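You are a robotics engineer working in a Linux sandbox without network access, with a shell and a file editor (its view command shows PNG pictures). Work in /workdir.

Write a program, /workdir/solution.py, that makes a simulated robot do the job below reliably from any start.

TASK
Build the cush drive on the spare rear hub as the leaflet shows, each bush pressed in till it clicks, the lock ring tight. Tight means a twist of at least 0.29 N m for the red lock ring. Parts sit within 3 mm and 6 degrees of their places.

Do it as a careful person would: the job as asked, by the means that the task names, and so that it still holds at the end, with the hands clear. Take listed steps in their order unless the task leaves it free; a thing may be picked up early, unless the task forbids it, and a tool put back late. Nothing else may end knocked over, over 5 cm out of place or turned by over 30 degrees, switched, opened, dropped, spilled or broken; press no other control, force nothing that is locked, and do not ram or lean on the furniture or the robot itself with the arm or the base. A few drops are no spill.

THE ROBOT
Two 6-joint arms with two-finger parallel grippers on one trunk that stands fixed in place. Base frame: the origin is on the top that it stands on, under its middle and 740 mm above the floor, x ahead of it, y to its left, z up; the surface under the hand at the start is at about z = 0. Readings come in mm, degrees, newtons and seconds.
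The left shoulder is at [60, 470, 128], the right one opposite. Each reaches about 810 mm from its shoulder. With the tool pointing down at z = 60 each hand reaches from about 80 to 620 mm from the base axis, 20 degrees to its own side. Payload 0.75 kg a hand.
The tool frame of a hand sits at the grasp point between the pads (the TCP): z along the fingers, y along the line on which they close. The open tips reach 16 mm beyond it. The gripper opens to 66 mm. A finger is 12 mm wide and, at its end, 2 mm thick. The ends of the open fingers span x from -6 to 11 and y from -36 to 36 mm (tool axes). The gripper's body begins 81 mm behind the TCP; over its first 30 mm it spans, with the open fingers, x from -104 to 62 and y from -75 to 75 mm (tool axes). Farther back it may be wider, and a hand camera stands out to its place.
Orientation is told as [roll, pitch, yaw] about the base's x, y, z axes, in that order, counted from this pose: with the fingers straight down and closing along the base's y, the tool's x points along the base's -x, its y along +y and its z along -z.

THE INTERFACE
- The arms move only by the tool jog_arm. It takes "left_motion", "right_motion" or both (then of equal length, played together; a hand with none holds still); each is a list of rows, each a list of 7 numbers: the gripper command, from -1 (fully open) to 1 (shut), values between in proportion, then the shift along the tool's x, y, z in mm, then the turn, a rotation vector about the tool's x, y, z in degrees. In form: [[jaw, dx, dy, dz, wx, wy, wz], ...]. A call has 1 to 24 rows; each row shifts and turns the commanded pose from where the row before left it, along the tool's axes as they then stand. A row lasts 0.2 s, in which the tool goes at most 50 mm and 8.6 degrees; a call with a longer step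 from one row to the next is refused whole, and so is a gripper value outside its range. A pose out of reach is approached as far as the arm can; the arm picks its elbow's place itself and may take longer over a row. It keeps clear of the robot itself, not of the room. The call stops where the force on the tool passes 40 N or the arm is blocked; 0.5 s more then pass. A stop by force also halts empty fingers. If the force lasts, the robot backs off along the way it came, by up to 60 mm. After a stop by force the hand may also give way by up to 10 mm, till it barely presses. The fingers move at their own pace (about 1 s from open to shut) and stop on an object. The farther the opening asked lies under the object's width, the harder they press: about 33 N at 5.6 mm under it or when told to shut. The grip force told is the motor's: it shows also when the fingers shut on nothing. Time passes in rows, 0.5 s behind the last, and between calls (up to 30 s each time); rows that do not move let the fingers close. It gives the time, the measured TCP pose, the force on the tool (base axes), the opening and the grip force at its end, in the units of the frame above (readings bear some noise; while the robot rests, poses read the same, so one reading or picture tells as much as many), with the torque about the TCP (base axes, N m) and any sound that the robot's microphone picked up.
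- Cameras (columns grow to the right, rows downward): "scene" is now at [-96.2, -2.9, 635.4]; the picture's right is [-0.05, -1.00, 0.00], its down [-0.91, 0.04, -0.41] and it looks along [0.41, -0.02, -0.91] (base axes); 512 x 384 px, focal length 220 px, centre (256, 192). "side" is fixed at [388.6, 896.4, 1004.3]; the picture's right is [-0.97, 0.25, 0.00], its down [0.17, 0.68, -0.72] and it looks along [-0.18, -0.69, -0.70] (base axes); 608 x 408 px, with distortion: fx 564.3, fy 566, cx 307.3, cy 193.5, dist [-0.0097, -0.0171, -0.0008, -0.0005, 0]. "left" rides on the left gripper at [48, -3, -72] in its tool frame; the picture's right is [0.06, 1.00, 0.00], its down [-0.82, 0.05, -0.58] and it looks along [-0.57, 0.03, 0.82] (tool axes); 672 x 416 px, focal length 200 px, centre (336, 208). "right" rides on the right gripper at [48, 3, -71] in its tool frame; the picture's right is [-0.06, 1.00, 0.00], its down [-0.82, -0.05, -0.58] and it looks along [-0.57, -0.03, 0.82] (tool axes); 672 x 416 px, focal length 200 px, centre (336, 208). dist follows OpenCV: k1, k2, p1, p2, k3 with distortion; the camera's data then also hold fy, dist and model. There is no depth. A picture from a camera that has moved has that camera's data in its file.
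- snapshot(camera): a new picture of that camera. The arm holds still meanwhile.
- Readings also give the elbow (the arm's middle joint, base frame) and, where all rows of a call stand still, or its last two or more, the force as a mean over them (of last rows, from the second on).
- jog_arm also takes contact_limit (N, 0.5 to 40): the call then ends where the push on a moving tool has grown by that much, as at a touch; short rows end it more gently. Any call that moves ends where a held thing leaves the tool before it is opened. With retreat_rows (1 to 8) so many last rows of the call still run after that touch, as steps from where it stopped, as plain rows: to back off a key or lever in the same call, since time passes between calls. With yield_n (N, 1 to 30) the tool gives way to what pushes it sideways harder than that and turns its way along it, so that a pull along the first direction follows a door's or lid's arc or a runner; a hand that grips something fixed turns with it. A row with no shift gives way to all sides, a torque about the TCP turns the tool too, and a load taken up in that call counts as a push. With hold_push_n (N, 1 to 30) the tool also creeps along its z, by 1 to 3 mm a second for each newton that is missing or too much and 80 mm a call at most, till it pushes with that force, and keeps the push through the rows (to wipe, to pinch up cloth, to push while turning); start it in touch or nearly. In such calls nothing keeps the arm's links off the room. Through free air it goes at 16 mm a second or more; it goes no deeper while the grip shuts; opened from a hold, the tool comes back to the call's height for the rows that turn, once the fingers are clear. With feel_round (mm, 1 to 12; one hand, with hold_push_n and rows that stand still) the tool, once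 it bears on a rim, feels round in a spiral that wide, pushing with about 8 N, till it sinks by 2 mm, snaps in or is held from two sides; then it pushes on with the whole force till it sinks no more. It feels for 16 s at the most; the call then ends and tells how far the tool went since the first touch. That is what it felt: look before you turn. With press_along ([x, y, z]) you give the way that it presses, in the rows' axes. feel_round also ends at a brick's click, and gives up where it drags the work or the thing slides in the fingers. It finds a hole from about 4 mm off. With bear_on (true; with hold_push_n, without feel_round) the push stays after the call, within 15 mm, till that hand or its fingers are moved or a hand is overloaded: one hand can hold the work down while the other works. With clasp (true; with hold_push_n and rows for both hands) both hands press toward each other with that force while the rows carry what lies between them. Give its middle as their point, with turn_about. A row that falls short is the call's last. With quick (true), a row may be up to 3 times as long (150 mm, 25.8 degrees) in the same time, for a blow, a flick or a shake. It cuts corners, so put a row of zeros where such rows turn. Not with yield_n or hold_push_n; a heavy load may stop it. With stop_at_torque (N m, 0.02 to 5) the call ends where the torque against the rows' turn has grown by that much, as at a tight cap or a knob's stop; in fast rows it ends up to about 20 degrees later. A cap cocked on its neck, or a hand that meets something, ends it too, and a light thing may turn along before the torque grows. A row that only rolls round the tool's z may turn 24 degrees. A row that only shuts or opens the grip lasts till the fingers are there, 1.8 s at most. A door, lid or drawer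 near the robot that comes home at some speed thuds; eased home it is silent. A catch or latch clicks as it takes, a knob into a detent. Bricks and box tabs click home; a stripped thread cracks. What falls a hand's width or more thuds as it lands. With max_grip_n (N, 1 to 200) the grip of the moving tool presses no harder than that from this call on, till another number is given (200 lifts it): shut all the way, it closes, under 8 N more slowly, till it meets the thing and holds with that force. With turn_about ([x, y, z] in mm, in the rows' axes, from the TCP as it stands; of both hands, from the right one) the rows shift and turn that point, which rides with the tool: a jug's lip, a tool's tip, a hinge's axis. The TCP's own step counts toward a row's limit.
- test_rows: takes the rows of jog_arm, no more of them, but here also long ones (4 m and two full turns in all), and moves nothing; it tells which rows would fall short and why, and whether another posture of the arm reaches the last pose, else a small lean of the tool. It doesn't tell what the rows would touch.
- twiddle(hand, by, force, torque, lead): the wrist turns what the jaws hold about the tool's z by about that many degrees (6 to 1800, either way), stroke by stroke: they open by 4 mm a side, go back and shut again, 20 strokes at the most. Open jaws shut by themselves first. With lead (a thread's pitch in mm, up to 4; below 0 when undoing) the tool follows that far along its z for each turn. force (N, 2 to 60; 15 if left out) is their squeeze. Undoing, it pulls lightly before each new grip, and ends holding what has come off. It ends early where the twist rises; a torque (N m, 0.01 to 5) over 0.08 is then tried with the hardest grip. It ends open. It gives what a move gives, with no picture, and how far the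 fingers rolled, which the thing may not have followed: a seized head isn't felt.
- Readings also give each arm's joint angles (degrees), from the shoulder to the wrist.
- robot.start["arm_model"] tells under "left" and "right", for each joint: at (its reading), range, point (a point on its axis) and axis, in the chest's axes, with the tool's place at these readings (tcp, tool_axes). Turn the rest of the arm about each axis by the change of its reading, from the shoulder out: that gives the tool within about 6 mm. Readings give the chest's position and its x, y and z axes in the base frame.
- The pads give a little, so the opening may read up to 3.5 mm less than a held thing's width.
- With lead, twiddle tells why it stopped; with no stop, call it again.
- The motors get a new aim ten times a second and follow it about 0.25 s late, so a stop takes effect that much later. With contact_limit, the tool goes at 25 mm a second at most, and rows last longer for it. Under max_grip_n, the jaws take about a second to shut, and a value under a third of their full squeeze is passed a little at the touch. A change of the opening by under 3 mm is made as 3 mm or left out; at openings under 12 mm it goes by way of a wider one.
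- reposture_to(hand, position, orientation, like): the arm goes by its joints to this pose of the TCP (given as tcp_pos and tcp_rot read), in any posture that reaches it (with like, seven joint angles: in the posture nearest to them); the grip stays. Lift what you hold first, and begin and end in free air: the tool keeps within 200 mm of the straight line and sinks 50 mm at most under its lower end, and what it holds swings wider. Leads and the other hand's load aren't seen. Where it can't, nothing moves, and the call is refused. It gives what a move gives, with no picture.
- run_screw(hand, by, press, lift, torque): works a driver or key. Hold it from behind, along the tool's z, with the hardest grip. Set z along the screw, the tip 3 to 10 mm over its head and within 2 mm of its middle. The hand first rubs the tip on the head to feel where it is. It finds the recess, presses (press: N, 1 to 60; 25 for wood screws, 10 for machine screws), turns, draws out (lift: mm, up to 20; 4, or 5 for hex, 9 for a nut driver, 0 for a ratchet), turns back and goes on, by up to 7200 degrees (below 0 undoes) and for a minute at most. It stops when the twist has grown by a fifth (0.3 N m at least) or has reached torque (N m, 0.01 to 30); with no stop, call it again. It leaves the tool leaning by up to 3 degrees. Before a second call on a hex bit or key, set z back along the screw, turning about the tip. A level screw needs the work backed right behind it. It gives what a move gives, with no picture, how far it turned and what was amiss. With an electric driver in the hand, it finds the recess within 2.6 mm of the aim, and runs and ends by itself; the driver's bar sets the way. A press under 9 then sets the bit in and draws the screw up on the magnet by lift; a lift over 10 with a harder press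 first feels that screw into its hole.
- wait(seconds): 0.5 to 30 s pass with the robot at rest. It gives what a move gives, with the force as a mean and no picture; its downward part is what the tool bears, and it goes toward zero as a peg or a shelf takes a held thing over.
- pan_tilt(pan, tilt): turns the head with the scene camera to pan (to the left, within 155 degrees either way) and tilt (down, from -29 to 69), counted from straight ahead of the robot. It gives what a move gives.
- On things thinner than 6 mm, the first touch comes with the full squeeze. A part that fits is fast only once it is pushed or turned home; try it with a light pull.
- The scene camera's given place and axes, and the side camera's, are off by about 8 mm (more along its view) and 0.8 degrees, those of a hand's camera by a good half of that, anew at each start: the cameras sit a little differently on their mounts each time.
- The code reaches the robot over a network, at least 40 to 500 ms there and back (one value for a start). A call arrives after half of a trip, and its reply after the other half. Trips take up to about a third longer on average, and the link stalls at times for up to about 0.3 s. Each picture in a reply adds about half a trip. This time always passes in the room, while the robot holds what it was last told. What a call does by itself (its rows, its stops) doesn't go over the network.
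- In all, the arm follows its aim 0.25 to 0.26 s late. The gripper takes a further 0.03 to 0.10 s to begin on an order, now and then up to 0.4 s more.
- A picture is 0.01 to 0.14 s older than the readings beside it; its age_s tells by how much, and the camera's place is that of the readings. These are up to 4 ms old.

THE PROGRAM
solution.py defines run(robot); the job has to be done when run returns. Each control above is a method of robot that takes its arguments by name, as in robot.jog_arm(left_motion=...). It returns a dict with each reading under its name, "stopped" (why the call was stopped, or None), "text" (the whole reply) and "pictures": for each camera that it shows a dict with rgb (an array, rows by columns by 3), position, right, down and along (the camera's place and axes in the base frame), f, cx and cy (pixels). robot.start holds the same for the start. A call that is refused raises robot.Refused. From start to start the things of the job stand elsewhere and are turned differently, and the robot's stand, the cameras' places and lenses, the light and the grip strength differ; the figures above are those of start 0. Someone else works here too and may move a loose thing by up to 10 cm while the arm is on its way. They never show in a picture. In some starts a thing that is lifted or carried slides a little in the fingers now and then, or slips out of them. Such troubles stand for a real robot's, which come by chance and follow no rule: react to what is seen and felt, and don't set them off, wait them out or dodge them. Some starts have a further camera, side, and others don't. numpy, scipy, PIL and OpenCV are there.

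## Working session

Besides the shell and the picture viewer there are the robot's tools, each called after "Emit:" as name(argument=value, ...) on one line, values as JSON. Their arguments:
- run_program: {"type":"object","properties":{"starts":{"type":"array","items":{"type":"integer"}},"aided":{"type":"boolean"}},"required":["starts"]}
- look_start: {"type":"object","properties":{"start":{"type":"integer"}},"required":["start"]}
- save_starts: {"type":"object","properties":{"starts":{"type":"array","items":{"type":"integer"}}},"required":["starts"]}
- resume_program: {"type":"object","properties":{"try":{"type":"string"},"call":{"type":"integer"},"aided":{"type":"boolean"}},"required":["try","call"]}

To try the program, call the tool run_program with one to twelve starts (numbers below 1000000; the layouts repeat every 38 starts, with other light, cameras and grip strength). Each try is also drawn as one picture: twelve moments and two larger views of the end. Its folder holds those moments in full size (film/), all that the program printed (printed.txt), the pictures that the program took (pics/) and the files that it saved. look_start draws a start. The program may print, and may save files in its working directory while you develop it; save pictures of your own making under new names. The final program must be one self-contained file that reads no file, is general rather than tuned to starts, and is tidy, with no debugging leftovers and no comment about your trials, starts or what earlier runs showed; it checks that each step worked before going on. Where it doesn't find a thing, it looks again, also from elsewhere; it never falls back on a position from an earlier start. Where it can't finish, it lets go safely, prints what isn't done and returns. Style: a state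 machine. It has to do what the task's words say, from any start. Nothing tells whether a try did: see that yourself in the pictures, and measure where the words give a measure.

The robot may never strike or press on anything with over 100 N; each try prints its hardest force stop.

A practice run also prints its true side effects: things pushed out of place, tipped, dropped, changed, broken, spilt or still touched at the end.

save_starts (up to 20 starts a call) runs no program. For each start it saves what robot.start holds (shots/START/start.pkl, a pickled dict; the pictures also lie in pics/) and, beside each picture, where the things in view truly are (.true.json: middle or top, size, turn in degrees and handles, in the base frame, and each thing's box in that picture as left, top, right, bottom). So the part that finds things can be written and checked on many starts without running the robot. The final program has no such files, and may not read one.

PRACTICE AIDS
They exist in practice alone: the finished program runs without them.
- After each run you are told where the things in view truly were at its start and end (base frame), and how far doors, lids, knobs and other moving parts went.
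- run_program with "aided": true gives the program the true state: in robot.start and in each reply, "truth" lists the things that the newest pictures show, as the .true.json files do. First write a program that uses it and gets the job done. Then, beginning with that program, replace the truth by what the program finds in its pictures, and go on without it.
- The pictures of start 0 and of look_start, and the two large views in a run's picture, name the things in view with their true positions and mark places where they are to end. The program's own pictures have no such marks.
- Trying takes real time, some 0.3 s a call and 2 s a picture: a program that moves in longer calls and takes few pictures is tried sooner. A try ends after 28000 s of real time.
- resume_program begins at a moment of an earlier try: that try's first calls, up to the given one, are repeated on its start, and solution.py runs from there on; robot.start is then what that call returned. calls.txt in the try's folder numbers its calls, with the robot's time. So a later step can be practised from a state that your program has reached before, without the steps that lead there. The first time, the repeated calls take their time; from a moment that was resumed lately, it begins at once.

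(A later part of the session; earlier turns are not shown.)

```bash
cd /workdir && cat src/b_vision.py src/b_x_parts.py
```

```text
# ---------------------------------------------------------------- pictures

class View:
    """A picture with its camera's pose. What lies in `hidden` pixels or below `floor` counts as not seen."""

    def __init__(self, picture, frame=None):
        self.rgb = np.ascontiguousarray(picture["rgb"][..., :3])
        self.focal = picture["f"]
        self.centre = np.array([picture["cx"], picture["cy"]]) - 0.5
        self.frame = self.told_frame(picture) if frame is None else frame
        self.hidden, self.floor = np.zeros(self.rgb.shape[:2], bool), -math.inf
        self.colour = without_cast(cv2.GaussianBlur(self.rgb.astype(np.float32), (0, 0), 0.7))
        self.grey = self.colour.mean(axis=2)

    @staticmethod
    def told_frame(picture):
        axes = np.array([picture["right"], picture["down"], picture["along"]], float).T
        return pose(picture["position"], Rotation.from_matrix(axes).as_matrix())

    @property
    def eye(self):
        return self.frame[:3, 3]

    def project(self, points):
        local = (np.asarray(points, float) - self.eye) @ self.frame[:3, :3]
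        return local[..., :2] / np.maximum(local[..., 2:], 1e-3) * self.focal + self.centre

    def on_level(self, pixels, height):
        pixels = np.asarray(pixels, float)
        rays = np.concatenate([(pixels - self.centre) / self.focal, np.ones(pixels.shape[:-1] + (1,))], -1)
        rays = rays @ self.frame[:3, :3].T
        return self.eye + rays * ((height - self.eye[2]) / np.minimum(rays[..., 2:], -1e-6))

    def hide(self, points):
        """Marks what lies behind a polygon as not seen."""
        corners = np.clip(np.rint(self.project(points)), -9000, 9000).astype(np.int32)
        self.hidden = self.hidden | (cv2.fillPoly(np.zeros(self.hidden.shape, np.uint8), [corners], 1) > 0)

    def hide_solid(self, points):
        """Marks what lies behind the convex hull of some points as not seen."""
        points = points[(points - self.eye) @ self.frame[:3, 2] > 5]
        if len(points) > 2:
            self.hide(points[cv2.convexHull(self.project(points).astype(np.float32), returnPoints=False).ravel()])

    def shows(self, pixels, border=2):
        rows, columns = self.hidden.shape
        inside = ((pixels[..., 0] >= border) & (pixels[..., 0] < columns - 1 - border)
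                  & (pixels[..., 1] >= border) & (pixels[..., 1] < rows - 1 - border))
        return inside & ~nearest(self.hidden, pixels)

    def from_above(self, image, low, high, height, step):
        """The image laid onto a level plane; rows run along x and columns along y."""
        x, y = np.meshgrid(np.arange(low[0], high[0], step), np.arange(low[1], high[1], step), indexing="ij")
        return sample(image, self.project(np.stack([x, y, np.full(x.shape, float(height))], -1)))


def without_cast(colour):
    """The picture with its greyish things made grey."""
    some = colour[::6, ::6].reshape(-1, 3)
    low, high = some.min(axis=1), some.max(axis=1)
    greys = some[(low > 0.65 * high) & (high > 45) & (high < 245)]
    return colour / np.median(greys / greys.mean(axis=1, keepdims=True), axis=0) if len(greys) > 100 else colour


def nearest(image, pixels):
    columns = np.clip(np.rint(pixels[..., 0]), 0, image.shape[1] - 1).astype(int)
    rows = np.clip(np.rint(pixels[..., 1]), 0, image.shape[0] - 1).astype(int)
    return image[rows, columns]


def sample(image, pixels):
    grid = np.clip(pixels, -1e4, 1e4).astype(np.float32)
    flat = grid.reshape(grid.shape[0], -1, 2)
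    values = cv2.remap(image, flat, None, cv2.INTER_LINEAR, borderMode=cv2.BORDER_REPLICATE)
    return values.reshape(pixels.shape[:-1] + image.shape[2:])


class Edges:
    """Points on a model's edges, each with the edge's direction and the way across it.

    `rise` is +1 where the image should brighten across the edge, -1 where it should darken
    and 0 where it may do either. `layer` picks the image in which the edge is sought.
    """

    def __init__(self, points, along, across, rise, layer=0):
        self.points = np.asarray(points, float).reshape(-1, 3)
        count = len(self.points)
        self.along = np.broadcast_to(along, (count, 3)).astype(float)
        self.across = np.broadcast_to(across, (count, 3)).astype(float)
        self.rise = np.broadcast_to(rise, count).astype(float)
        self.layer = np.broadcast_to(layer, count).astype(int)

    def fields(self):
        return self.points, self.along, self.across, self.rise, self.layer

    def __add__(self, other):
        return Edges(*[np.concatenate(pair) for pair in zip(self.fields(), other.fields())])

    def __getitem__(self, keep):
        return Edges(*[field[keep] for field in self.fields()])

    def __len__(self):
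        return len(self.points)


def arc(centre, radius, count, rise, layer=0, start=0.0, span=360.0):
    angles = np.radians(start + (np.arange(count) + 0.5) * span / count)
    outward = np.stack([np.cos(angles), np.sin(angles), 0 * angles], 1)
    return Edges(np.asarray(centre, float) + radius * outward, np.cross(UP, outward), outward, rise, layer)


def rims(centre, radius, heights, count=16):
    """Points on circles round an upright axis, one circle for each height."""
    return np.array([arc((*centre[:2], height), radius, count, 0).points for height in heights])


def stroke(start, end, across, count, rise, layer=0):
    start, end = np.asarray(start, float), np.asarray(end, float)
    shares = (np.arange(count)[:, None] + 0.5) / count
    return Edges(start + shares * (end - start), (end - start) / np.linalg.norm(end - start), across, rise, layer)


def joined(pieces):
    return Edges(*[np.concatenate(field) for field in zip(*[piece.fields() for piece in pieces])])


def edge_pixels(view, frame, edges):
    """Where the edge points fall in the picture, with the unit directions along and across."""
    pixels = view.project(apply(frame, edges.points))
    along = view.project(apply(frame, edges.points + 0.05 * edges.along)) - pixels
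    along /= np.maximum(np.linalg.norm(along, axis=1, keepdims=True), 1e-9)
    across = np.stack([along[:, 1], -along[:, 0]], 1)
    outward = view.project(apply(frame, edges.points + 0.05 * edges.across)) - pixels
    return pixels, along, across * np.where((outward * across).sum(1) < 0, -1, 1)[:, None]


def seek_edges(layers, edges, pixels, along, across, reach):
    """Offset and contrast of the strongest fitting edge within `reach` pixels of each point."""
    steps = np.arange(-reach - 1, reach + 1.01, 0.25)
    lines = pixels[:, None, None] + steps[:, None, None] * across[:, None, None] \
        + np.array([-0.8, 0, 0.8])[:, None] * along[:, None, None]
    profiles = np.zeros((len(edges), len(steps)))
    for index in np.unique(edges.layer):
        mine = edges.layer == index
        profiles[mine] = sample(layers[index], lines[mine]).mean(axis=2)
    slopes = profiles[:, 6:] - profiles[:, :-6]
    slopes = np.where(edges.rise[:, None] == 0, np.abs(slopes), slopes * edges.rise[:, None])
    places = steps[3:-3]
    best = (slopes * (1 - 0.35 * (places / (reach + 0.5)) ** 2)).argmax(axis=1)
    rows = np.arange(len(best))
    for _ in range(3):
        best = np.clip(best, 1, len(places) - 2)
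        best = best + np.stack([slopes[rows, best + k] for k in (-1, 0, 1)]).argmax(axis=0) - 1
    at_end = (best == 0) | (best == len(places) - 1)
    best = np.clip(best, 1, len(places) - 2)
    before, peak, after = (slopes[rows, best + k] for k in (-1, 0, 1))
    fine = np.clip(0.5 * (before - after) / np.minimum(before - 2 * peak + after, -1e-9), -1, 1)
    return places[best] + 0.25 * fine, np.where(at_end, 0, peak)


class Fit:
    """A fitted pose, the share of its visible edge points that match, and its information matrix."""

    def __init__(self, frame, share, count, information):
        self.frame, self.share, self.count, self.information = frame, share, count, information


def fit_model(view, layers, outline, frame, spread, reaches, contrast=6.0):
    """Pulls a model's edges onto those of the picture.

    `outline` gives the edges seen from an eye in the model's frame. `spread` tells by how many
    mm and degrees, in the model's axes, the pose may stray from `frame`.
    """
    start, stiffness = frame, 1 / np.asarray(spread, float) ** 2
    share, count, information = 0.0, 0, np.zeros((6, 6))
    for reach in reaches:
        edges = outline(apply(inverse(frame), view.eye))
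        points = apply(frame, edges.points)
        edges = edges[view.shows(view.project(points)) & (points[:, 2] > view.floor)]
        if len(edges) < 8:
            return Fit(frame, 0.0, 0, information)
        pixels, along, across = edge_pixels(view, frame, edges)
        offsets, strength = seek_edges(layers, edges, pixels, along, across, reach)
        slopes = np.stack([((view.project(apply(frame @ small_pose(0.01 * unit), edges.points)) - pixels)
                            * across).sum(1) / 0.01 for unit in np.eye(6)], 1)
        trust = np.clip(strength / contrast - 0.6, 0, 1)
        away = inverse(start) @ frame
        away = np.concatenate([away[:3, 3], rotvec(away)])
        step = np.zeros(6)
        for scale in np.geomspace(reach, max(0.35, reach / 8), 6):
            weights = trust / (1 + ((offsets - slopes @ step) / scale) ** 2) ** 2 / 0.5 ** 2
            information = slopes.T @ (slopes * weights[:, None])
            step = np.linalg.solve(information + np.diag(stiffness), slopes.T @ (weights * offsets) - stiffness * away)
        frame = frame @ small_pose(step)
        count = int(((np.abs(offsets - slopes @ step) < 0.7) & (strength > contrast)).sum())
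        share = count / len(edges)
    return Fit(frame, share, count, information)


def slide_model(view, layers, outline, frames, shifts, gap=2.0, cap=25.0):
    """The best of some poses, each tried at many shifts, by the contrast across the model's edges."""
    best_score, best_frame = -np.inf, frames[0]
    for frame in frames:
        edges = outline(apply(inverse(frame), view.eye))
        edges = edges[::max(1, len(edges) // 110)]
        across = edge_pixels(view, frame, edges)[2] * gap
        pixels = view.project(apply(frame, edges.points)[None] + shifts[:, None])
        steps = np.zeros(pixels.shape[:2])
        for index in np.unique(edges.layer):
            mine = edges.layer == index
            steps[:, mine] = (nearest(layers[index], pixels[:, mine] + across[mine])
                              - nearest(layers[index], pixels[:, mine] - across[mine]))
        steps = np.where(edges.rise == 0, np.abs(steps), steps * edges.rise)
        scores = (np.clip(steps, -cap, cap) * view.shows(pixels)).mean(axis=1)
        if scores.max() > best_score:
            best_score, best_frame = scores.max(), shifted(frame, shifts[scores.argmax()])
    return best_frame, best_score


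def grid(reach, step, heights=(0,)):
    line = np.arange(-reach, reach + step / 2, step)
    return np.stack(np.meshgrid(line, line, heights), -1).reshape(-1, 3).astype(float)


# ---------------------------------------------------------------- the hub

HUB_TOP = 77.0
HUB_RADIUS = 68.0
PITCH_RADIUS = 46.0
POCKET_RADIUS = 15.1
AXLE_RADIUS = 8.5
AXLE_TOP = 142.5
HUB_MATCH = 0.6
LEAFLET_HALF_WIDTH = 210.0
LEAFLET_SLOPE = 0.3


def five_places(radius=PITCH_RADIUS, height=0.0, turn=0.0):
    return np.array([radius * toward(72 * k + turn) + UP * height for k in range(5)])


HUB_EDGES = joined([arc((0, 0, 0), HUB_RADIUS, 100, -1)] + [arc(p, POCKET_RADIUS, 30, 1) for p in five_places()])


def spot_hub(view):
    """The hub's face in a wide view, and how well it matches."""
    step, half, low = 2.0, 76, np.array([50.0, -350.0])
    level = view.from_above(view.grey, low, (600, 350), HUB_TOP, step)
    x, y = np.meshgrid(*[np.arange(-half, half + 1, step)] * 2, indexing="ij")
    mask = (np.hypot(x, y) < HUB_RADIUS + 6).astype(np.float32)
    best = (-1.0, None)
    for turn in range(-36, 36, 4):
        face = np.hypot(x, y) < HUB_RADIUS
        for pocket in five_places(turn=turn):
            face &= np.hypot(x - pocket[0], y - pocket[1]) > POCKET_RADIUS
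        pattern = cv2.GaussianBlur(face.astype(np.float32), (0, 0), 1)
        scores = np.nan_to_num(cv2.matchTemplate(level, pattern, cv2.TM_CCOEFF_NORMED, mask=mask), posinf=0, neginf=0)
        if scores.max() > best[0]:
            place = low + half + step * np.array(np.unravel_index(scores.argmax(), scores.shape))
            best = (float(scores.max()), pose([*place, HUB_TOP], rot_z(turn)))
    return best[1], best[0]


def fit_hub(view, guess, doubt):
    """The empty hub's pose in a hand picture, from a guess that may be `doubt` mm off."""
    layers, outline = [view.grey], lambda eye: HUB_EDGES
    if doubt > 4:
        turns = [guess @ spin(turn) for turn in (-8, -4, 0, 4, 8)]
        guess = slide_model(view, layers, outline, turns, grid(doubt, 3, (-16, -8, 0, 8, 16)), gap=3)[0]
    return fit_model(view, layers, outline, guess, [30, 30, 30, 10, 10, 10], (7, 5, 4, 3, 2, 2), contrast=8)


def aim_at_hub(view, hub):
    """Turns a wide view's camera so that the hub, if it shows empty, lies where it is known to be."""
    seen, match = spot_hub(view)
    if match < HUB_MATCH or flat_distance(seen[:3, 3], hub[:3, 3]) > 40:
        return np.eye(3)
    rays = [(frame[:3, 3] - view.eye) @ view.frame[:3, :3] for frame in (seen, hub)]
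    return rot(np.degrees(np.cross(*rays) / np.linalg.norm(rays[0]) / np.linalg.norm(rays[1])))


def spot_leaflet(view, hub):
    """The middle of the foot of the leaflet's bright face; its x axis points into the leaflet."""
    half, up = LEAFLET_HALF_WIDTH, np.array([LEAFLET_SLOPE, 0, 1]) * 60
    foot = joined([stroke((0, -half, 0), (0, half, 0), (1, 0, 0), 70, 1)]
                  + [stroke((0, y, 0), up + (0, y, 0), (0, -y / half, 0), 8, 1) for y in (-half, half)])
    frames = [at_height(hub, 0) @ spin(turn) for turn in range(-12, 13, 2)]
    shifts = np.array([(x, y, 0.0) for x in range(160, 320, 3) for y in range(-180, 181, 6)])
    return slide_model(view, [view.grey], lambda eye: foot, frames, shifts, gap=1.5, cap=50)[0]
# ---------------------------------------------------------------- the parts
# A part's frame lies in the middle of its underside, z up. Edges point out of the material.

FINGER_TIP = 16.0
PAD_MIDDLE = 2.0
FALLEN = 42.0


def silhouette(edges, eye, bottom, top):
    """The outline of a prism: its lower edge where the wall faces the eye, else its upper one."""
    facing = ((eye - edges.points) * edges.across).sum(axis=1) > 0
    points = np.column_stack([edges.points[:, :2], np.where(facing, bottom, top)])
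    return Edges(points, *edges.fields()[1:])


def hole(centre, radius, count, start=0.0, span=360.0):
    edges = arc(centre, radius, count, -1, 0, start, span)
    edges.across = -edges.across
    return edges


def carried(frame, edges):
    turn = frame[:3, :3].T
    return Edges(apply(frame, edges.points), edges.along @ turn, edges.across @ turn, edges.rise, edges.layer)


def fivefold(edges):
    return joined([carried(spin(72 * k), edges) for k in range(5)])


def sight_radius(points, eye, height):
    """How far from the axis the lines of sight to some points pass a given height."""
    crossing = eye + (points - eye) * ((height - eye[2]) / (points[:, 2:] - eye[2]))
    return np.hypot(crossing[:, 0], crossing[:, 1])


class Kind:
    """A kind of part: how it looks, how it is held and how it goes on.

    `core` holds points within its material and `halo` points just beside it. `hover`, `catches`
    and `seat` are heights of its underside: over the hub, where it may be held up, and at home.
    """

    period = hues = None
    opening = release = 48.0
    force, squash, foot, chamfer, least_score, contrast = 20.0, 1.0, 0.0, 0.0, 0.6, 6.0
    hover, catches = AXLE_TOP + 9, (AXLE_TOP,)
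    held_spread, leans = (2, 0.7, 0.3, 0.7, 3, 1e-3), (0, 12, 24)

    def __init__(self, name, radius, height, tint, **handling):
        self.name, self.radius, self.height, self.tint = name, radius, height, np.float32(tint)
        self.steps = [(radius + 0.5, height)]
        vars(self).update(handling)

    def layers(self, view):
        return [view.colour @ self.tint]

    def lifted_outline(self, eye):
        return self.outline(eye)

    def grip(self, yaw, tilt):
        """The tool's pose in the part's frame when the fingertips hold its upper edge."""
        tips = self.height - self.depth + 6 * abs(math.sin(math.radians(tilt)))
        return hand_pose(UP * (tips + 3), yaw, tilt) @ pose([-PAD_MIDDLE, 0, 3 - FINGER_TIP])

    def grips(self, frame):
        """Yields sets of grips on a part that lies at `frame`, each with its cost, the cheapest first."""
        for tilt in (0, 10, -10, 18, -18, 26, -26):
            yield 0.5 * abs(tilt), [self.grip(yaw, tilt) for yaw in range(0, 360, 15)]


class Tube(Kind):
    leans = (0, 22, 45, 68, 90)

    def __init__(self, name, radius, height, tint, bore, **handling):
        super().__init__(name, radius, height, tint, **handling)
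        self.bore, self.width = bore, 2 * radius
        self.core = np.concatenate(rims((0, 0), (radius + bore) / 2, (0.4 * height, height - 1), 12))
        self.halo = rims((0, 0), radius + 7, (0, height), 12)

    def outline(self, eye):
        return self.outer_outline(eye) + self.inner_outline(eye)

    def outer_outline(self, eye):
        pieces = []
        for height, radius, way in ((0, self.radius, -1), (self.height, self.radius - self.chamfer, 1)):
            rim = arc((0, 0, height), radius, 48, -1)
            wall_shows = ((eye - rim.points) * rim.across).sum(axis=1) > 0
            rim.across += way * UP
            pieces.append(rim[wall_shows != ((eye[2] - height) * way > 0)])
        half = math.degrees(math.acos(min(1.0, self.radius / max(math.hypot(eye[0], eye[1]), 1e-6))))
        if half > 25:
            for outward in (toward(heading(eye) + half), toward(heading(eye) - half)):
                foot = outward * self.radius
                pieces.append(stroke(foot, foot + UP * self.height, outward, int(self.height / 5), -1))
        return joined(pieces)

    def inner_outline(self, eye):
        edges = silhouette(hole((0, 0, 0), self.bore, 32), eye, 0, self.height)
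        widest = np.maximum(*[sight_radius(edges.points, eye, height) for height in (0, self.height)])
        return edges[widest < self.bore + 0.01]

    def grips(self, frame):
        if lean(frame) < FALLEN:
            yield from super().grips(frame)
            return
        pads = pose([-PAD_MIDDLE, 0, 4 - FINGER_TIP])
        for cost, tilt in enumerate((35, 45, 55, 62, 70)):
            yield 4.0 * cost, [hand_pose(UP * self.height * share, yaw, way * tilt) @ pads
                               for share in (0.5, 0.7) for yaw in (0, 180) for way in (-1, 1)]


class Bush(Tube):
    def inner_outline(self, eye):
        """The edges of the steel sleeve in its upper end."""
        end = UP * (self.height + 0.45)
        edges = hole(end, self.bore, 24) + arc(end, 8.0, 16, -1)
        return edges[:None if eye[2] - end[2] > 0.35 * math.hypot(*eye[:2]) else 0]


class Collar(Tube):
    def outline(self, eye):
        """While it stands, its bore is darker than its end."""
        return self.outer_outline(eye) + arc((0, 0, self.height), self.bore, 14, -1, 0, heading(eye) + 110, 140)

    def lifted_outline(self, eye):
        return super().outline(eye)


class Flange(Kind):
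    period = 72
    PLATE_TOP, BOSS_EDGE, BOSS_RADIUS = 24.5, 45.5, 22.1
    STAR = fivefold(joined([arc((PITCH_RADIUS, 0, 0), 13.6, 14, -1, 0, -80, 160), arc((0, 0, 0), 34, 3, -1, 0, 29, 14),
                            stroke((31, 16, 0), (46, 13.6, 0), (0.15, 1, 0), 5, -1),
                            stroke((31, -16, 0), (46, -13.6, 0), (0.15, -1, 0), 5, -1)]))
    width, held_spread = 2 * BOSS_RADIUS, (2, 1, 0.5, 2, 3, 2)
    core, halo = rims((0, 0), 4, [BOSS_EDGE], 6)[0], rims((0, 0), 15, [BOSS_EDGE], 12)

    def outline(self, eye):
        star = silhouette(self.STAR, eye, self.PLATE_TOP, self.PLATE_TOP)
        star = star[sight_radius(star.points, eye, self.BOSS_EDGE) > self.BOSS_RADIUS + 1]
        return star + arc((0, 0, self.BOSS_EDGE), self.BOSS_RADIUS, 30, 0) + hole((0, 0, self.BOSS_EDGE), 8.8, 16)


class Sprocket(Kind):
    period = 72
    SLOT_RADIUS, SLOT_HALF_WIDTH, SLOT_HALF_ANGLE = 73.9, 12.3, 16.8
    HOLES = hole((0, 0, 0), 22.5, 40) + fivefold(hole((PITCH_RADIUS, 0, 0), 5.1, 12))
    SLOTS = fivefold(joined([
        arc((0, 0, 0), SLOT_RADIUS - SLOT_HALF_WIDTH, 10, -1, 0, 36 - SLOT_HALF_ANGLE, 2 * SLOT_HALF_ANGLE),
        hole((0, 0, 0), SLOT_RADIUS + SLOT_HALF_WIDTH, 12, 36 - SLOT_HALF_ANGLE, 2 * SLOT_HALF_ANGLE),
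        hole(SLOT_RADIUS * toward(36 + SLOT_HALF_ANGLE), SLOT_HALF_WIDTH, 10, 36 + SLOT_HALF_ANGLE, 180),
        hole(SLOT_RADIUS * toward(36 - SLOT_HALF_ANGLE), SLOT_HALF_WIDTH, 10, 216 - SLOT_HALF_ANGLE, 180)]))
    width, held_spread = 29.0, (3, 3, 3, 6, 6, 3)
    core = np.concatenate([rims((0, 0), 94, [6], 24)[0], rims((0, 0), 32, [6], 8)[0]])
    halo = np.concatenate([rims((0, 0), 112, [6], 24), rims((0, 0), 12, [6], 8)], axis=1)

    def outline(self, eye):
        holes = silhouette(self.HOLES, eye, 0, self.height - 0.4)
        return holes[holes.points[:, 2] > 0] + silhouette(self.SLOTS, eye, 0.4, self.height - 0.4)

    def grips(self, frame):
        for cost, depth in ((0.0, self.depth), (20.0, self.height - 0.2)):
            spoke = hand_pose([self.SLOT_RADIUS, 0, self.height - depth], 0) @ pose([-PAD_MIDDLE, 0, -FINGER_TIP])
            yield cost, [spin(turn) @ spoke for turn in range(0, 360, 72)]


GREY = np.full(3, 1 / 3)
BUSH = Bush("orange bush", 14.6, 27.0, (1, 0, -1), 9.85, hues=(4, 24), depth=8.0, force=200.0, opening=46.0, release=38.0,
            squash=0.88, chamfer=0.27, contrast=12.0, hover=104.0, seat=62.0)
SPACER = Tube("blue spacer", 15.6, 11.0, (-1, 0, 1), 9.3, hues=(195, 235), depth=8.0, release=37.0, seat=HUB_TOP)
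FLANGE = Flange("drive flange", 59.6, 47.0, GREY, darkness=(0.95, 0.7), least_score=0.45, depth=13.0, force=200.0,
                opening=62.0, release=56.0, catches=(127.0, 89.0), seat=72.5, steps=[(60, 31), (23, 47)])
SPROCKET = Sprocket("sprocket", 104.0, 6.0, (0.5, 0.5, -1), hues=(34, 56), foot=20.0, depth=12.0, force=200.0,
                    opening=40.0, release=34.0, catches=(119.5, 103.5), seat=97.5)
RING = Tube("red lock ring", 28.6, 14.0, (1, -1, 0), 22.8, hues=(-14, 5), depth=10.0, opening=66.0, release=66.0,
            catches=(119.5,), seat=108.5)
COLLAR = Collar("black collar", 13.3, 20.0, -GREY, 9.2, darkness=(0.72, 0.5), least_score=0.72, depth=10.0, opening=44.0,
                release=38.0, seat=119.5)
BUSH_END = Bush("end of a seated bush", BUSH.radius, BUSH.seat + BUSH.height - HUB_TOP, BUSH.tint, BUSH.bore,
                chamfer=BUSH.chamfer)


def fit_part(view, kind, guess, spread, reaches=(5, 3, 2, 2)):
    spread = [*spread[:5], spread[5] if kind.period else 1e-3]
    return fit_model(view, kind.layers(view), kind.outline, guess, spread, reaches, kind.contrast)


def at_rest(kind, frame):
    """A fitted frame, put upright if it nearly is; that of a leaning tube gets a level y axis."""
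    if lean(frame) < 4.5:
        return upright(frame)
    return frame if kind.period else pose(frame[:3, 3], rot_z(heading(frame[:, 2])) @ rot_y(lean(frame)))


def find_near(view, kind, guess, doubt):
    """A part that lies as guessed, but up to `doubt` mm to the side."""
    frames = [guess @ spin(turn) for turn in (range(-36, 36, 4) if kind.period else [0])]
    guess = slide_model(view, kind.layers(view), kind.outline, frames, grid(doubt, 2))[0]
    fit = fit_part(view, kind, guess, [6, 6, 6, 5, 5, 5] if lean(guess) > 1 else [10, 10, 1.5, 0.4, 0.4, 5])
    fit.frame = at_rest(kind, fit.frame)
    return fit


def find_tumbled(view, kind, middle):
    """A part that may lie in any way, with its middle somewhere near a point."""
    layers, sight = kind.layers(view), (middle - view.eye) / np.linalg.norm(middle - view.eye)
    shifts = np.concatenate([grid(27, 3) + depth * sight for depth in (-14, 0, 14)])
    frames = [pose(middle, rot_z(way) @ rot_y(angle) @ rot_z(turn)) @ pose(-UP * kind.height / 2)
              for angle in kind.leans for way in range(0, 360, max(15, 60 - angle) if angle else 360)
              for turn in range(0, kind.period or 1, 8)]
    guesses = sorted((slide_model(view, layers, kind.outline, [frame], shifts, 2.5) for frame in frames),
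                     key=lambda guess: -guess[1])
    fits = [fit_part(view, kind, frame, [12, 12, 12, 15, 15, 8], (6, 4, 3, 2, 2)) for frame, _ in guesses[:14]]
    fit = max(fits, key=lambda fit: fit.count * fit.share)
    fit.frame = at_rest(kind, fit.frame)
    return fit


def fit_held(view, kind, hold, spread, squash):
    """A part between the fingers. Its frame is given in the tool's; `spread` counts at the pads."""
    pads = pose([PAD_MIDDLE, 0, FINGER_TIP - 4], (hold @ spin(heading(hold[1]) - 90))[:3, :3])
    in_pads = inverse(pads) @ hold
    squeezed = np.diag([1, squash, 1, 1]) @ in_pads

    def outline(eye):
        return carried(squeezed, kind.lifted_outline(apply(np.linalg.inv(squeezed), eye)))

    fit = fit_model(view, kind.layers(view), outline, view.tool @ pads, spread, (8, 5, 3, 2, 2), kind.contrast)
    fit.frame = inverse(view.tool) @ fit.frame @ in_pads
    return fit


def find_held(view, kind, hold):
    """A held part that may have slid or swung between the pads."""
    pads, spread = pose([PAD_MIDDLE, 0, FINGER_TIP - 4]), np.maximum(kind.held_spread, (4, 0, 3, 0, 8, 0))
    guesses = [pads @ small_pose([0, 0, slide, 0, swing, 0]) @ inverse(pads) @ hold
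               for slide in (0, 4) for swing in (0, -10, 10, -20, 20, -30, 30)]
    fits = [fit_held(view, kind, guess, spread, squash) for guess in guesses for squash in {kind.squash, 1.0}]
    return max(fits, key=lambda fit: fit.count)
```

```bash
cd /workdir && cat src/c_arm.py src/d_room.py src/e_survey.py
```

```text
# ---------------------------------------------------------------- the robot

OPEN_WIDTH = 66.0
SHUT = 1.0
FINGER_SHAPE = np.array([(-2.5, -0.5, 17), (10, -0.5, 17), (10, 3.7, 15), (16.5, 17.5, -17), (21, 150, -15),
                         (-30, 150, -62), (-31, 7, -62)])
LEAST_TURN = np.array([0.05, 0.15, 0.08, 0.1, 0.1, 0.2])


def jaw_for(width):
    return float(np.clip(1 - 2 * width / OPEN_WIDTH, -1, 1))


class Link:
    """Passes calls to the robot, keeps the newest readings and listens for a click."""

    def __init__(self, robot):
        self.robot, self.reply, self.clicked = robot, robot.start, False

    def listen(self, reply):
        heard = " ".join(line for line in reply["text"].splitlines() if "heard" in line)
        self.clicked |= "snap" in heard or "click" in heard
        return reply

    def call(self, control, **arguments):
        self.reply = self.listen(getattr(self.robot, control)(**arguments))
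        return self.reply

    def picture(self, camera):
        return self.listen(self.robot.snapshot(camera=camera))["pictures"][camera]


class Arm:
    """One arm, moved in true poses: its calibration and its joints' friction are allowed for."""

    # Corrections: base shift (3) and tilt (2), joint offsets (6), camera shift (3) and turn (3).
    SPREAD = np.array([3, 3, 2, 0.3, 0.3, 1.5, 0.4, 0.5, 3, 2.5, 4, 4, 4, 4, 0.4, 0.4, 0.4])

    def __init__(self, link, side):
        self.link, self.side = link, side
        self.errors = np.zeros(len(self.SPREAD))
        self.jaw = -1.0
        self.aim = self.q
        self.mount = inverse(read_pose(link.reply, side)) @ View.told_frame(link.reply["pictures"][side])

    @property
    def q(self):
        return joints(self.side, read_pose(self.link.reply, self.side))

    @property
    def width(self):
        return self.link.reply[self.side + "_gripper_width"]

    @property
    def force(self):
        return np.array(self.link.reply[self.side + "_ft_force"])

    @property
    def twist(self):
        return self.link.reply[self.side + "_torque"][2]

    @property
    def tool(self):
        return self.true_tool(self.q, self.errors)

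    def base_error(self, errors):
        pivot = pose(shoulder(self.side))
        return pivot @ small_pose([*errors[:5], 0]) @ inverse(pivot)

    def true_tool(self, q, errors):
        return self.base_error(errors) @ forward(self.side, q + errors[5:11])

    def true_camera(self, told, errors):
        q = joints(self.side, told @ inverse(self.mount))
        return self.true_tool(q, errors) @ self.camera_in_tool(errors)

    def camera_in_tool(self, errors):
        return pose(errors[11:14]) @ self.mount @ pose(rotation=rot(errors[14:]))

    def q_for(self, tool):
        return joints(self.side, inverse(self.base_error(self.errors)) @ tool) - self.errors[5:11]

    def q_near(self, tool):
        return self.q_for(within_reach(self.side, tool))

    def reaches(self, tool):
        q = self.q_for(tool)
        return bool(np.all(q > JOINT_LOW) and np.all(q < JOINT_HIGH))

    def look(self):
        picture = self.link.picture(self.side)
        told = View.told_frame(picture)
        view = View(picture, self.true_camera(told, self.errors))
        view.told, view.tool = told, view.frame @ inverse(self.camera_in_tool(self.errors))
        for side in (-1, 1):
            view.hide(apply(view.tool, (FINGER_SHAPE + [0, self.width / 2, 0]) * [1, side, 1]))
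        return view

    # -- moving

    def between(self, start, end, step):
        """Joint angles along a path that swings round the shoulder and keeps the wrist in range."""
        def polar(q):
            tool = forward(self.side, q)
            arm = tool[:3, 3] - shoulder(self.side)
            swing = heading(arm)
            local = rot_z(-swing) @ tool[:3, :3] @ DOWN
            axis = np.cross(UP, local[:, 2])
            tip = axis * math.degrees(math.acos(min(1, local[2, 2]))) / max(np.linalg.norm(axis), 1e-9)
            twist = heading((rot(-tip) @ local)[:, 0])
            return np.array([swing, math.hypot(arm[0], arm[1]), arm[2], tip[0], tip[1], twist])

        def unfold(values):
            swing, radius, height, tip_x, tip_y, twist = values
            return pose(shoulder(self.side) + radius * toward(swing) + UP * height,
                        rot_z(swing) @ rot([tip_x, tip_y, 0]) @ rot_z(twist) @ DOWN)

        first, last = polar(start), polar(end)
        change = last - first
        length = math.hypot(math.radians(change[0]) * max(first[1], last[1]), *change[1:3])
        turn = math.hypot(change[0] + change[5], *change[3:5])
        count = max(1, math.ceil(length / step), math.ceil(turn / 7.5))
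        tools = [unfold(first + change * (k + 1) / count) for k in range(count)]
        return [joints(self.side, within_reach(self.side, tool)) for tool in tools]

    def rows_to(self, start, end):
        """Rows that take the motors' aim from one set of joint angles to another."""
        before, after = forward(self.side, start), forward(self.side, end)
        change = inverse(before) @ after
        turn = rotvec(change)
        if np.linalg.norm(change[:3, 3]) > 49 or np.linalg.norm(turn) > 8.5:
            return self.rows_to(start, (start + end) / 2) + self.rows_to((start + end) / 2, end)
        return [[self.jaw, *map(float, change[:3, 3]), *map(float, turn)]]

    def follow(self, route, touching=False, **options):
        """Moves through joint angles, with each aim led by the joint's lag."""
        rows, aim, held, going = [], self.aim, self.q, np.zeros(6)
        for index, q in enumerate(route):
            way = np.sign(q - held)
            worth = ((np.array(route[index:]) - held) * way).max(axis=0) > LEAST_TURN
            moving = worth | (way == going)
            going, held = np.where(moving, way, going), np.where(moving, q, held)
            falling, rising = joint_lag(q)
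            following = np.where(moving, q + np.where(going > 0, rising, falling), aim)
            rows += self.rows_to(aim, following)
            aim = following
        before = self.q
        reply = self.send(rows, **options)
        self.aim = self.q if reply["stopped"] else aim
        if not touching and not reply["stopped"]:
            self.learn_aim(np.where(np.abs(self.q - before) > 0.15, going, 0))
        return reply

    def nudge(self, shift=(0, 0, 0), turn=0.0, about=None, rest=1):
        """Shifts the motors' aim and turns it about an upright line, wherever the tool is held back."""
        aimed = self.true_tool(self.aim, self.errors)
        pivot = pose(aimed[:3, 3] if about is None else about)
        aim = self.q_for(shifted(pivot @ spin(turn) @ inverse(pivot) @ aimed, shift))
        reply = self.send(self.rows_to(self.aim, aim) + self.still(rest))
        self.aim = self.q if reply["stopped"] else aim
        return reply

    def roll(self, angle, step, rest=0, **options):
        """Turns the hand about the tool's z axis, by `step` degrees a row at most."""
        count = math.ceil(abs(angle) / step)
        reply = self.send([[self.jaw, 0, 0, 0, 0, 0, float(angle) / count]] * count + self.still(rest), **options)
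        self.aim = self.q if reply["stopped"] else self.aim + [0, 0, 0, 0, 0, SIGN[self.side] * angle]
        return reply

    def feel_down(self, push, width):
        """Feels round for a hole under the held part and pushes it in; then takes the push off."""
        down = [float(value) for value in -self.tool[2, :3]]
        self.send(self.still(3), hold_push_n=push, feel_round=width, press_along=down)
        self.aim = self.q
        for _ in range(4):
            if self.force[2] < 9:
                break
            self.nudge(UP * (self.force[2] - 4) / 1.3)
        self.aim = self.q

    def relax(self):
        """Takes the push off by bringing the motors' aim back to where the joints stand."""
        q = self.q
        aim = np.clip(self.aim, *[q + 0.5 * lag for lag in joint_lag(q)])
        self.send(self.rows_to(self.aim, aim) + self.still(1))
        self.aim = aim

    def learn_aim(self, going, gain=0.6):
        """Corrects the belief about the motors' aim from where the joints came to rest."""
        q = self.q
        falling, rising = joint_lag(q)
        aim = np.clip(self.aim, q + falling - 0.15, q + rising + 0.15)
        self.aim = np.where(going != 0, aim + gain * (q + np.where(going > 0, rising, falling) - aim), aim)

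    def send(self, rows, **options):
        for first in range(0, len(rows), 24):
            reply = self.link.call("jog_arm", **{self.side + "_motion": rows[first:first + 24]}, **options)
            if reply["stopped"]:
                break
        return reply

    def still(self, count):
        return [[self.jaw, 0, 0, 0, 0, 0, 0]] * count

    def move(self, *tools, step=35.0, **options):
        for tool in tools:
            reply = self.follow(self.between(self.q, self.q_near(tool), step), **options)
            if reply["stopped"]:
                break
        return reply

    def set_jaw(self, jaw, **options):
        self.jaw = jaw
        return self.send(self.still(2), **options)


class Calibration:
    """Finds both arms' errors and the hub's pose from the hands' views of the hub."""

    def __init__(self, arms, hub):
        self.arms, self.hub, self.sightings = arms, hub, []

    def add(self, arm, view, fit):
        noise = np.linalg.inv(fit.information + 1e-6 * np.eye(6)) + np.diag([0.15] * 3 + [0.08] * 3) ** 2
        weight = np.linalg.cholesky(np.linalg.inv(noise)).T
        self.sightings.append((arm, view.told, inverse(view.frame) @ fit.frame, weight))
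        self.solve()

    def unpack(self, values):
        size = len(Arm.SPREAD)
        hub = pose([values[0], values[1], HUB_TOP], rot_z(values[2]))
        return hub, {side: values[3 + k * size:3 + (k + 1) * size] for k, side in enumerate(self.arms)}

    def misfit(self, values):
        hub, errors = self.unpack(values)
        terms = [errors[side] / Arm.SPREAD for side in self.arms]
        for arm, told, seen, weight in self.sightings:
            gap = inverse(arm.true_camera(told, errors[arm.side]) @ seen) @ hub
            terms.append(weight @ np.concatenate([gap[:3, 3], np.degrees(cv2.Rodrigues(gap[:3, :3])[0].ravel())]))
        return np.concatenate(terms)

    def solve(self):
        values = np.concatenate([self.hub[:2, 3], [heading(self.hub[:, 0])]] + [arm.errors for arm in self.arms.values()])
        for _ in range(2):
            misfit = self.misfit(values)
            slopes = np.stack([(self.misfit(values + 1e-3 * unit) - misfit) / 1e-3 for unit in np.eye(len(values))], 1)
            values = values - np.linalg.lstsq(slopes, misfit, rcond=None)[0]
        self.hub, errors = self.unpack(values)
        for side, arm in self.arms.items():
            arm.errors = errors[side]
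        self.worst = float(np.abs(self.misfit(values)).max())
# ---------------------------------------------------------------- keeping clear

ENTRY_LEAN = 12.0


def slab(xs, ys, z, pad):
    """Points (x, y, z, pad) that cover a rectangle across the tool."""
    x, y = np.meshgrid(*[np.linspace(low, high, 1 + math.ceil((high - low) / 14)) for low, high in (xs, ys)])
    return np.stack([x.ravel(), y.ravel(), np.full(x.size, z), np.full(x.size, pad)], 1)


HAND_BODY = np.concatenate([slab((-38, 25), (-77, 77), -75, 5), slab((25, 62), (-14, 14), -70, 6),
                            slab((-120, -45), (-35, 35), -99, 5), slab((-120, -115), (-35, 35), -138, 5),
                            [(0, 0, z, 50) for z in (-150, -180, -210)]])
FINGER_BODY = np.concatenate([slab(xs, (0, thickness), z, 0) for z, xs, thickness in (
    (16, (-2, 9), 3), (8, (-4, 11), 6), (0, (-7, 13), 10), (-9, (-10, 16), 14), (-18, (-14, 20), 18),
    (-31, (-21, 25), 23), (-45, (-28, 30), 27), (-60, (-26, 26), 28))])


def hand_points(opening):
    finger = FINGER_BODY + [0, opening / 2, 0, 0]
    return np.concatenate([HAND_BODY, finger, finger * [1, -1, 1, 1]])


def load_points(kind, hold):
    """Points round the underside of a part that lies at `hold` in the tool's frame."""
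    circles = [arc((0, 0, 0), radius, 6 + int(radius / 2), 0).points for radius in np.arange(kind.radius, 0, -16)]
    points = apply(hold, np.concatenate(circles + [np.zeros((1, 3))]))
    return np.column_stack([points, np.zeros(len(points))])


class Room:
    """What stands on the bench: upright columns (x, y, radius, top), boxes and the leaflet."""

    ROBOT = [(0, 0, 53, 34), (0, 0, 47, 54), (0, 0, 35, 100)] \
        + [(*shoulder(side)[:2], radius, top) for side in SIGN for radius, top in ((102, 20), (68, 170))]
    MAST = (-15, 0, 33, 700)
    # In the axes of the hub's stand: the cans, and as (x, y, half length, half width, top) its plate and the pans.
    CANS = [(370, 480, 40, 216), (370, -480, 40, 216), (250, -486, 47, 68)]
    BOXES = np.array([(0, 0, 85, 85, 8), (195, 480, 244, 77, 21), (195, -480, 244, 77, 21)], float)

    def __init__(self, hub, leaflet, parts):
        self.bench, self.leaflet = at_height(hub, 0), leaflet
        fixed = [(0, 0, 76, HUB_TOP - 4), (0, 0, AXLE_RADIUS, AXLE_TOP)] + self.CANS
        self.columns = np.array([self.MAST] + self.ROBOT
                                + [(*apply(self.bench, (x, y, 0))[:2], radius, top) for x, y, radius, top in fixed]
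                                + [column for part in parts for column in part.columns()], float)

    def clearance(self, tool, body):
        points, pads = apply(tool, body[:, :3]), body[:, 3]
        if (points[:, 2] - pads).min() < 0:
            return 0.0
        near = self.columns[np.hypot(*(self.columns[:, :2] - tool[:2, 3]).T) < self.columns[:, 2] + 260]
        aside = np.hypot(points[:, :1] - near[:, 0], points[:, 1:2] - near[:, 1]) - near[:, 2]
        to_columns = np.maximum(aside, points[:, 2:] - near[:, 3]).min(axis=1, initial=99.0)
        aside = (np.abs(apply(inverse(self.bench), points)[:, None, :2] - self.BOXES[:, :2]) - self.BOXES[:, 2:4]).max(axis=2)
        to_boxes = np.maximum(aside, points[:, 2:] - self.BOXES[:, 4]).min(axis=1)
        x, y, z = apply(inverse(self.leaflet), points).T
        to_leaflet = np.maximum(LEAFLET_SLOPE * z - x, np.abs(y) - LEAFLET_HALF_WIDTH - 10)
        return float((np.minimum.reduce([to_columns, to_boxes, to_leaflet]) - pads).min())

    def solids(self, margin):
        """Sets of points whose convex hulls cover what stands here."""
        for column in self.columns[1:]:
            yield np.concatenate(rims(column, column[2] + margin, np.linspace(0, column[3], 2 + int(column[3] / 40))))
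        yield np.concatenate([rims((-0.19 * height, 0), 30 + margin, [height])[0] for height in range(0, 401, 50)])
        for x, y, length, width, top in self.BOXES:
            yield apply(self.bench, grid(1, 0.25, (0, 1)) * (length + margin, width + margin, top) + (x, y, 0))
        sheet = grid(1, 0.25, np.linspace(0, 1, 8)) * (50 + margin, LEAFLET_HALF_WIDTH + 3 * margin, 280) + (50, 0, 0)
        yield apply(self.leaflet, sheet + sheet[:, 2:] * (LEAFLET_SLOPE, 0, 0))

    def places(self, step):
        """Places all over the bench's top."""
        x, y = np.meshgrid(np.arange(-335, 400, step), np.arange(-410, 410, step))
        places = np.column_stack([x.ravel(), y.ravel(), np.zeros(x.size)])
        return apply(self.bench, places)

    def on_top(self, places):
        """The places, each lifted onto what stands there."""
        bearing = self.columns[self.columns[:, 2] > AXLE_RADIUS]
        on_columns = np.hypot(places[:, :1] - bearing[:, 0], places[:, 1:2] - bearing[:, 1]) < bearing[:, 2]
        on_boxes = (np.abs(apply(inverse(self.bench), places)[:, None, :2] - self.BOXES[:, :2]) < self.BOXES[:, 2:4]).all(axis=2)
        tops = np.column_stack([on_columns * bearing[:, 3], on_boxes * self.BOXES[:, 4]]).max(axis=1)
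        return np.column_stack([places[:, :2], tops])


class Part:
    def __init__(self, kind, frame):
        self.kind, self.frame = kind, frame

    @property
    def place(self):
        return self.frame[:3, 3]

    @property
    def middle(self):
        return apply(self.frame, UP * self.kind.height / 2)

    def covers(self, place):
        return flat_distance(self.place, place) < self.kind.radius + 8

    def columns(self):
        slope = math.sin(math.radians(lean(self.frame)))
        return [(*self.middle[:2], radius, apply(self.frame, UP * top)[2] + radius * slope) for radius, top in self.kind.steps]


def strain(arm, room, tools, body):
    """How awkward some poses are for an arm; infinite if one is out of reach or touches something."""
    angles = np.array([arm.q_for(tool) for tool in tools])
    if np.any(angles < JOINT_LOW) or np.any(angles > JOINT_HIGH):
        return math.inf
    gap = room.clearance(tools[0], body)
    if gap < 1:
        return math.inf
    stretch = max(0, 55 - angles[:, 2].min())
    return (0.12 * max(0, 14 - gap) ** 2 + 0.015 * stretch ** 2 + 0.01 * abs(angles[0, 5]) + 0.03 * abs(angles[0, 3])
            + 30 * abs(tools[0][2, 1]))


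def eased(frame, grip):
    """A part's frame on the bench, leant so far that a hand that holds it from the side keeps off the top."""
    excess = 180 - lean(grip) - 38
    if excess <= 0 or frame[2, 3] > 0:
        return frame
    return frame @ pose(rotation=rot(excess * toward(heading(grip[:, 2]) + 90)))


def leant(seat, grip, angle, depth=0.0, back=0.0):
    """The tool's pose that leans a bush to the camera, its low edge `depth` below and `back` from the pocket's rim."""
    way, rim = toward(heading((seat @ grip)[:, 0])), at_height(seat, HUB_TOP)
    edge = rim[:3, 3] + BUSH.radius * way
    return pose(edge - back * way - depth * UP, rot(angle * np.cross(UP, way))) @ pose(-edge) @ rim @ grip


def best_placing(arm, room, kind, grip, seats):
    """The easiest of some seats, and of the turns that the part allows there: (strain, the part's frame)."""
    body, options = hand_points(kind.release), []
    for seat in seats:
        for turn in range(0, 360, kind.period or 15):
            frame = eased(seat @ spin(turn), grip)
            tool = frame @ grip
            cost = strain(arm, room, [tool, raised(tool, kind.hover - kind.seat)], body)
            if kind is BUSH and seat[2, 3] > 0 and cost < math.inf:
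                axle_in_view = 1 - tool[:2, 0] @ seat[:2, 0]
                cost += 2 * axle_in_view + min(strain(arm, room, [leant(frame, grip, ENTRY_LEAN)], body), 25)
            options.append((cost, frame))
    return min(options, key=lambda option: option[0])


def plan_grasp(arms, room, part, seats):
    """The easiest way to take a part to one of its seats: (strain, arm, tool pose in the part's frame)."""
    kind, best = part.kind, (math.inf, None, None)
    for tilt_cost, grips in kind.grips(part.frame):
        for arm in arms:
            if tilt_cost >= best[0]:
                continue
            body = hand_points(kind.opening)
            picks = [(tilt_cost + strain(arm, room, [part.frame @ grip, raised(part.frame @ grip, 15)], body), grip)
                     for grip in grips]
            for cost, grip in sorted(picks, key=lambda pick: pick[0])[:4 if kind.period else 1]:
                if cost < best[0]:
                    cost += best_placing(arm, room, kind, grip, seats)[0]
                    best = min(best, (cost, arm, grip), key=lambda plan: plan[0])
    return best


def plan_way(arm, room, goal, body):
    """Poses that take the hand up, across and down to the goal: the lowest way that keeps clear."""
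    start, options = arm.tool, []
    lowest = max(start[2, 3], goal[2, 3])
    between = shoulder(arm.side) + 300 * toward(heading(goal[:3, 3] - shoulder(arm.side)) / 2)
    for height in np.arange(lowest, max(lowest + 1, 250), 25):
        ends = [at_height(start, height), at_height(goal, height)]
        swings = [rot_z(heading(between - shoulder(arm.side)) - heading(end[:3, 3] - shoulder(arm.side))) for end in ends]
        turning = [pose([*between[:2], height], swing @ end[:3, :3]) for swing, end in zip(swings, ends)]
        for way in (ends, [ends[0], *turning, ends[1]]):
            angles = [arm.q_near(tool) for tool in way]
            route = [q for pair in zip(angles, angles[1:]) for q in arm.between(*pair, 20)]
            gaps = [room.clearance(arm.true_tool(q, arm.errors), body) for q in angles[:1] + route]
            if min(gaps) >= min(18, gaps[0] - 1, gaps[-1] - 1) and min(gaps) > 6:
                return way + [goal]
            options.append((min(gaps), way + [goal]))
    return max(options, key=lambda option: option[0])[1]
# ---------------------------------------------------------------- finding the loose parts

def ramp(values, low, high):
    return np.clip((values - low) / (high - low), 0, 1)


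class Survey:
    """Searches one picture for loose parts, the large ones first."""

    FAINT = 0.33

    def __init__(self, view, room):
        self.view, self.room, self.behind_fingers = copy.copy(view), room, view.hidden
        for solid in room.solids(3 + view.eye[2] / 100):
            self.view.hide_solid(solid)
        self.reach = 1.2 * view.eye[2] + 40
        places = room.places(3.0)
        self.places = places[np.hypot(*(places - view.eye).T[:2]) < self.reach]
        pixels = view.project(places[::7])
        colours = nearest(view.colour, pixels[self.view.shows(pixels)])
        greys = colours[colours.min(axis=1) > 0.65 * colours.max(axis=1)]
        balanced = view.colour / (np.median(greys, axis=0) if len(greys) > 20 else 128)
        self.hue, self.saturation, self.value = cv2.split(cv2.cvtColor(np.float32(balanced), cv2.COLOR_RGB2HSV))

    def likeness(self, kind):
        """How much each pixel looks like the kind's core."""
        if kind.hues is None:
            return ramp(self.value, *kind.darkness) * ramp(self.saturation * self.value, 0.2, 0.1)
        low, high = kind.hues
        beside = np.abs(wrap(self.hue - (low + high) / 2)) - (high - low) / 2
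        return ramp(beside, 3, 0) * ramp(self.saturation, 0.15, 0.4) * ramp(self.value, 0.12, 0.25)

    def shown(self, kind, place):
        return self.view.shows(self.view.project(place + np.concatenate([kind.core, kind.halo[-1]]))).mean()

    def scores(self, kind, likeness, places):
        inner = self.view.project(places[:, None] + kind.core)
        outer = self.view.project(places[:, None, None] + kind.halo)
        shown, clear = self.view.shows(inner), self.view.shows(outer).all(axis=1)
        filled = (nearest(likeness, inner) * shown).sum(axis=1) / np.maximum(shown.sum(axis=1), 0.6 * len(kind.core))
        spilt = np.where(clear, nearest(likeness, outer).min(axis=1), 0.0 if kind.hues else 0.7).mean(axis=1)
        return filled - spilt

    def spot(self, kind, places):
        """Yields (frame, score) of what looks like the kind at some places, the best first."""
        likeness = self.likeness(kind)
        probes = self.view.project(places[:, None] + kind.core[::5])
        places = places[(nearest(likeness, probes) * self.view.shows(probes)).mean(axis=1) > 0.2]
        for _ in range(7):
            scores = self.scores(kind, likeness, places) if len(places) else np.zeros(0)
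            places, scores = places[scores > self.FAINT], scores[scores > self.FAINT]
            if not len(places):
                return
            near = np.hypot(*(places - places[scores.argmax()]).T[:2]) < (12 if kind is FLANGE else 1.6 * kind.radius)
            frame, score = pose(places[near & (scores > scores.max() - 0.06)].mean(axis=0)), scores.max()
            if kind is FLANGE:
                frames = [frame @ spin(turn) for turn in range(0, 72, 6)]
                frame, score = slide_model(self.view, [self.value / 0.15], kind.outline, frames, grid(4, 2), 1.5, 1.0)
            yield frame, score
            places = places[~near]

    def hide(self, part):
        for column in part.columns():
            self.view.hide_solid(np.concatenate(rims(column, column[2] + 1, (part.place[2], column[3]))))

    def hunches(self, kind, known):
        """What might be a part that has fallen over or onto something, as (score, part)."""
        self.view.hidden = self.behind_fingers
        for part in known:
            if part.kind is kind:
                self.hide(part)
        places = self.room.on_top(self.places)
        places = places[(places[:, 2] < AXLE_TOP) & (apply(inverse(self.room.leaflet), places)[:, 0] < 0)]
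        return [(score, Part(kind, frame)) for frame, score in self.spot(kind, places)]

    def update(self, parts, certain=None):
        """Brings a list of loose parts up to date; the one that is `certain` stays as it is."""
        for kind in (SPROCKET, RING, BUSH, SPACER, FLANGE, COLLAR):
            unseen = [part for part in parts if part.kind is kind]
            for frame, score in self.spot(kind, self.places + UP * kind.foot):
                place = frame[:3, 3]
                shown = self.shown(kind, place) if score > kind.least_score else 0
                known = min(unseen, key=lambda part: flat_distance(part.place, place), default=None)
                if known and flat_distance(known.place, place) < 22 + kind.radius / 3:
                    unseen.remove(known)
                    if known is not certain and shown > 0.85:
                        known.frame = frame
                elif shown > 0.65 and (kind.hues or not any(part.covers(place) for part in parts)):
                    parts.append(Part(kind, frame))
                else:
                    continue
                self.hide(Part(kind, frame))
            for part in unseen:
                in_reach = flat_distance(part.place, self.view.eye) < self.reach - 20
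                if part is not certain and in_reach and self.shown(kind, part.place) > 0.85:
                    parts.remove(part)
```

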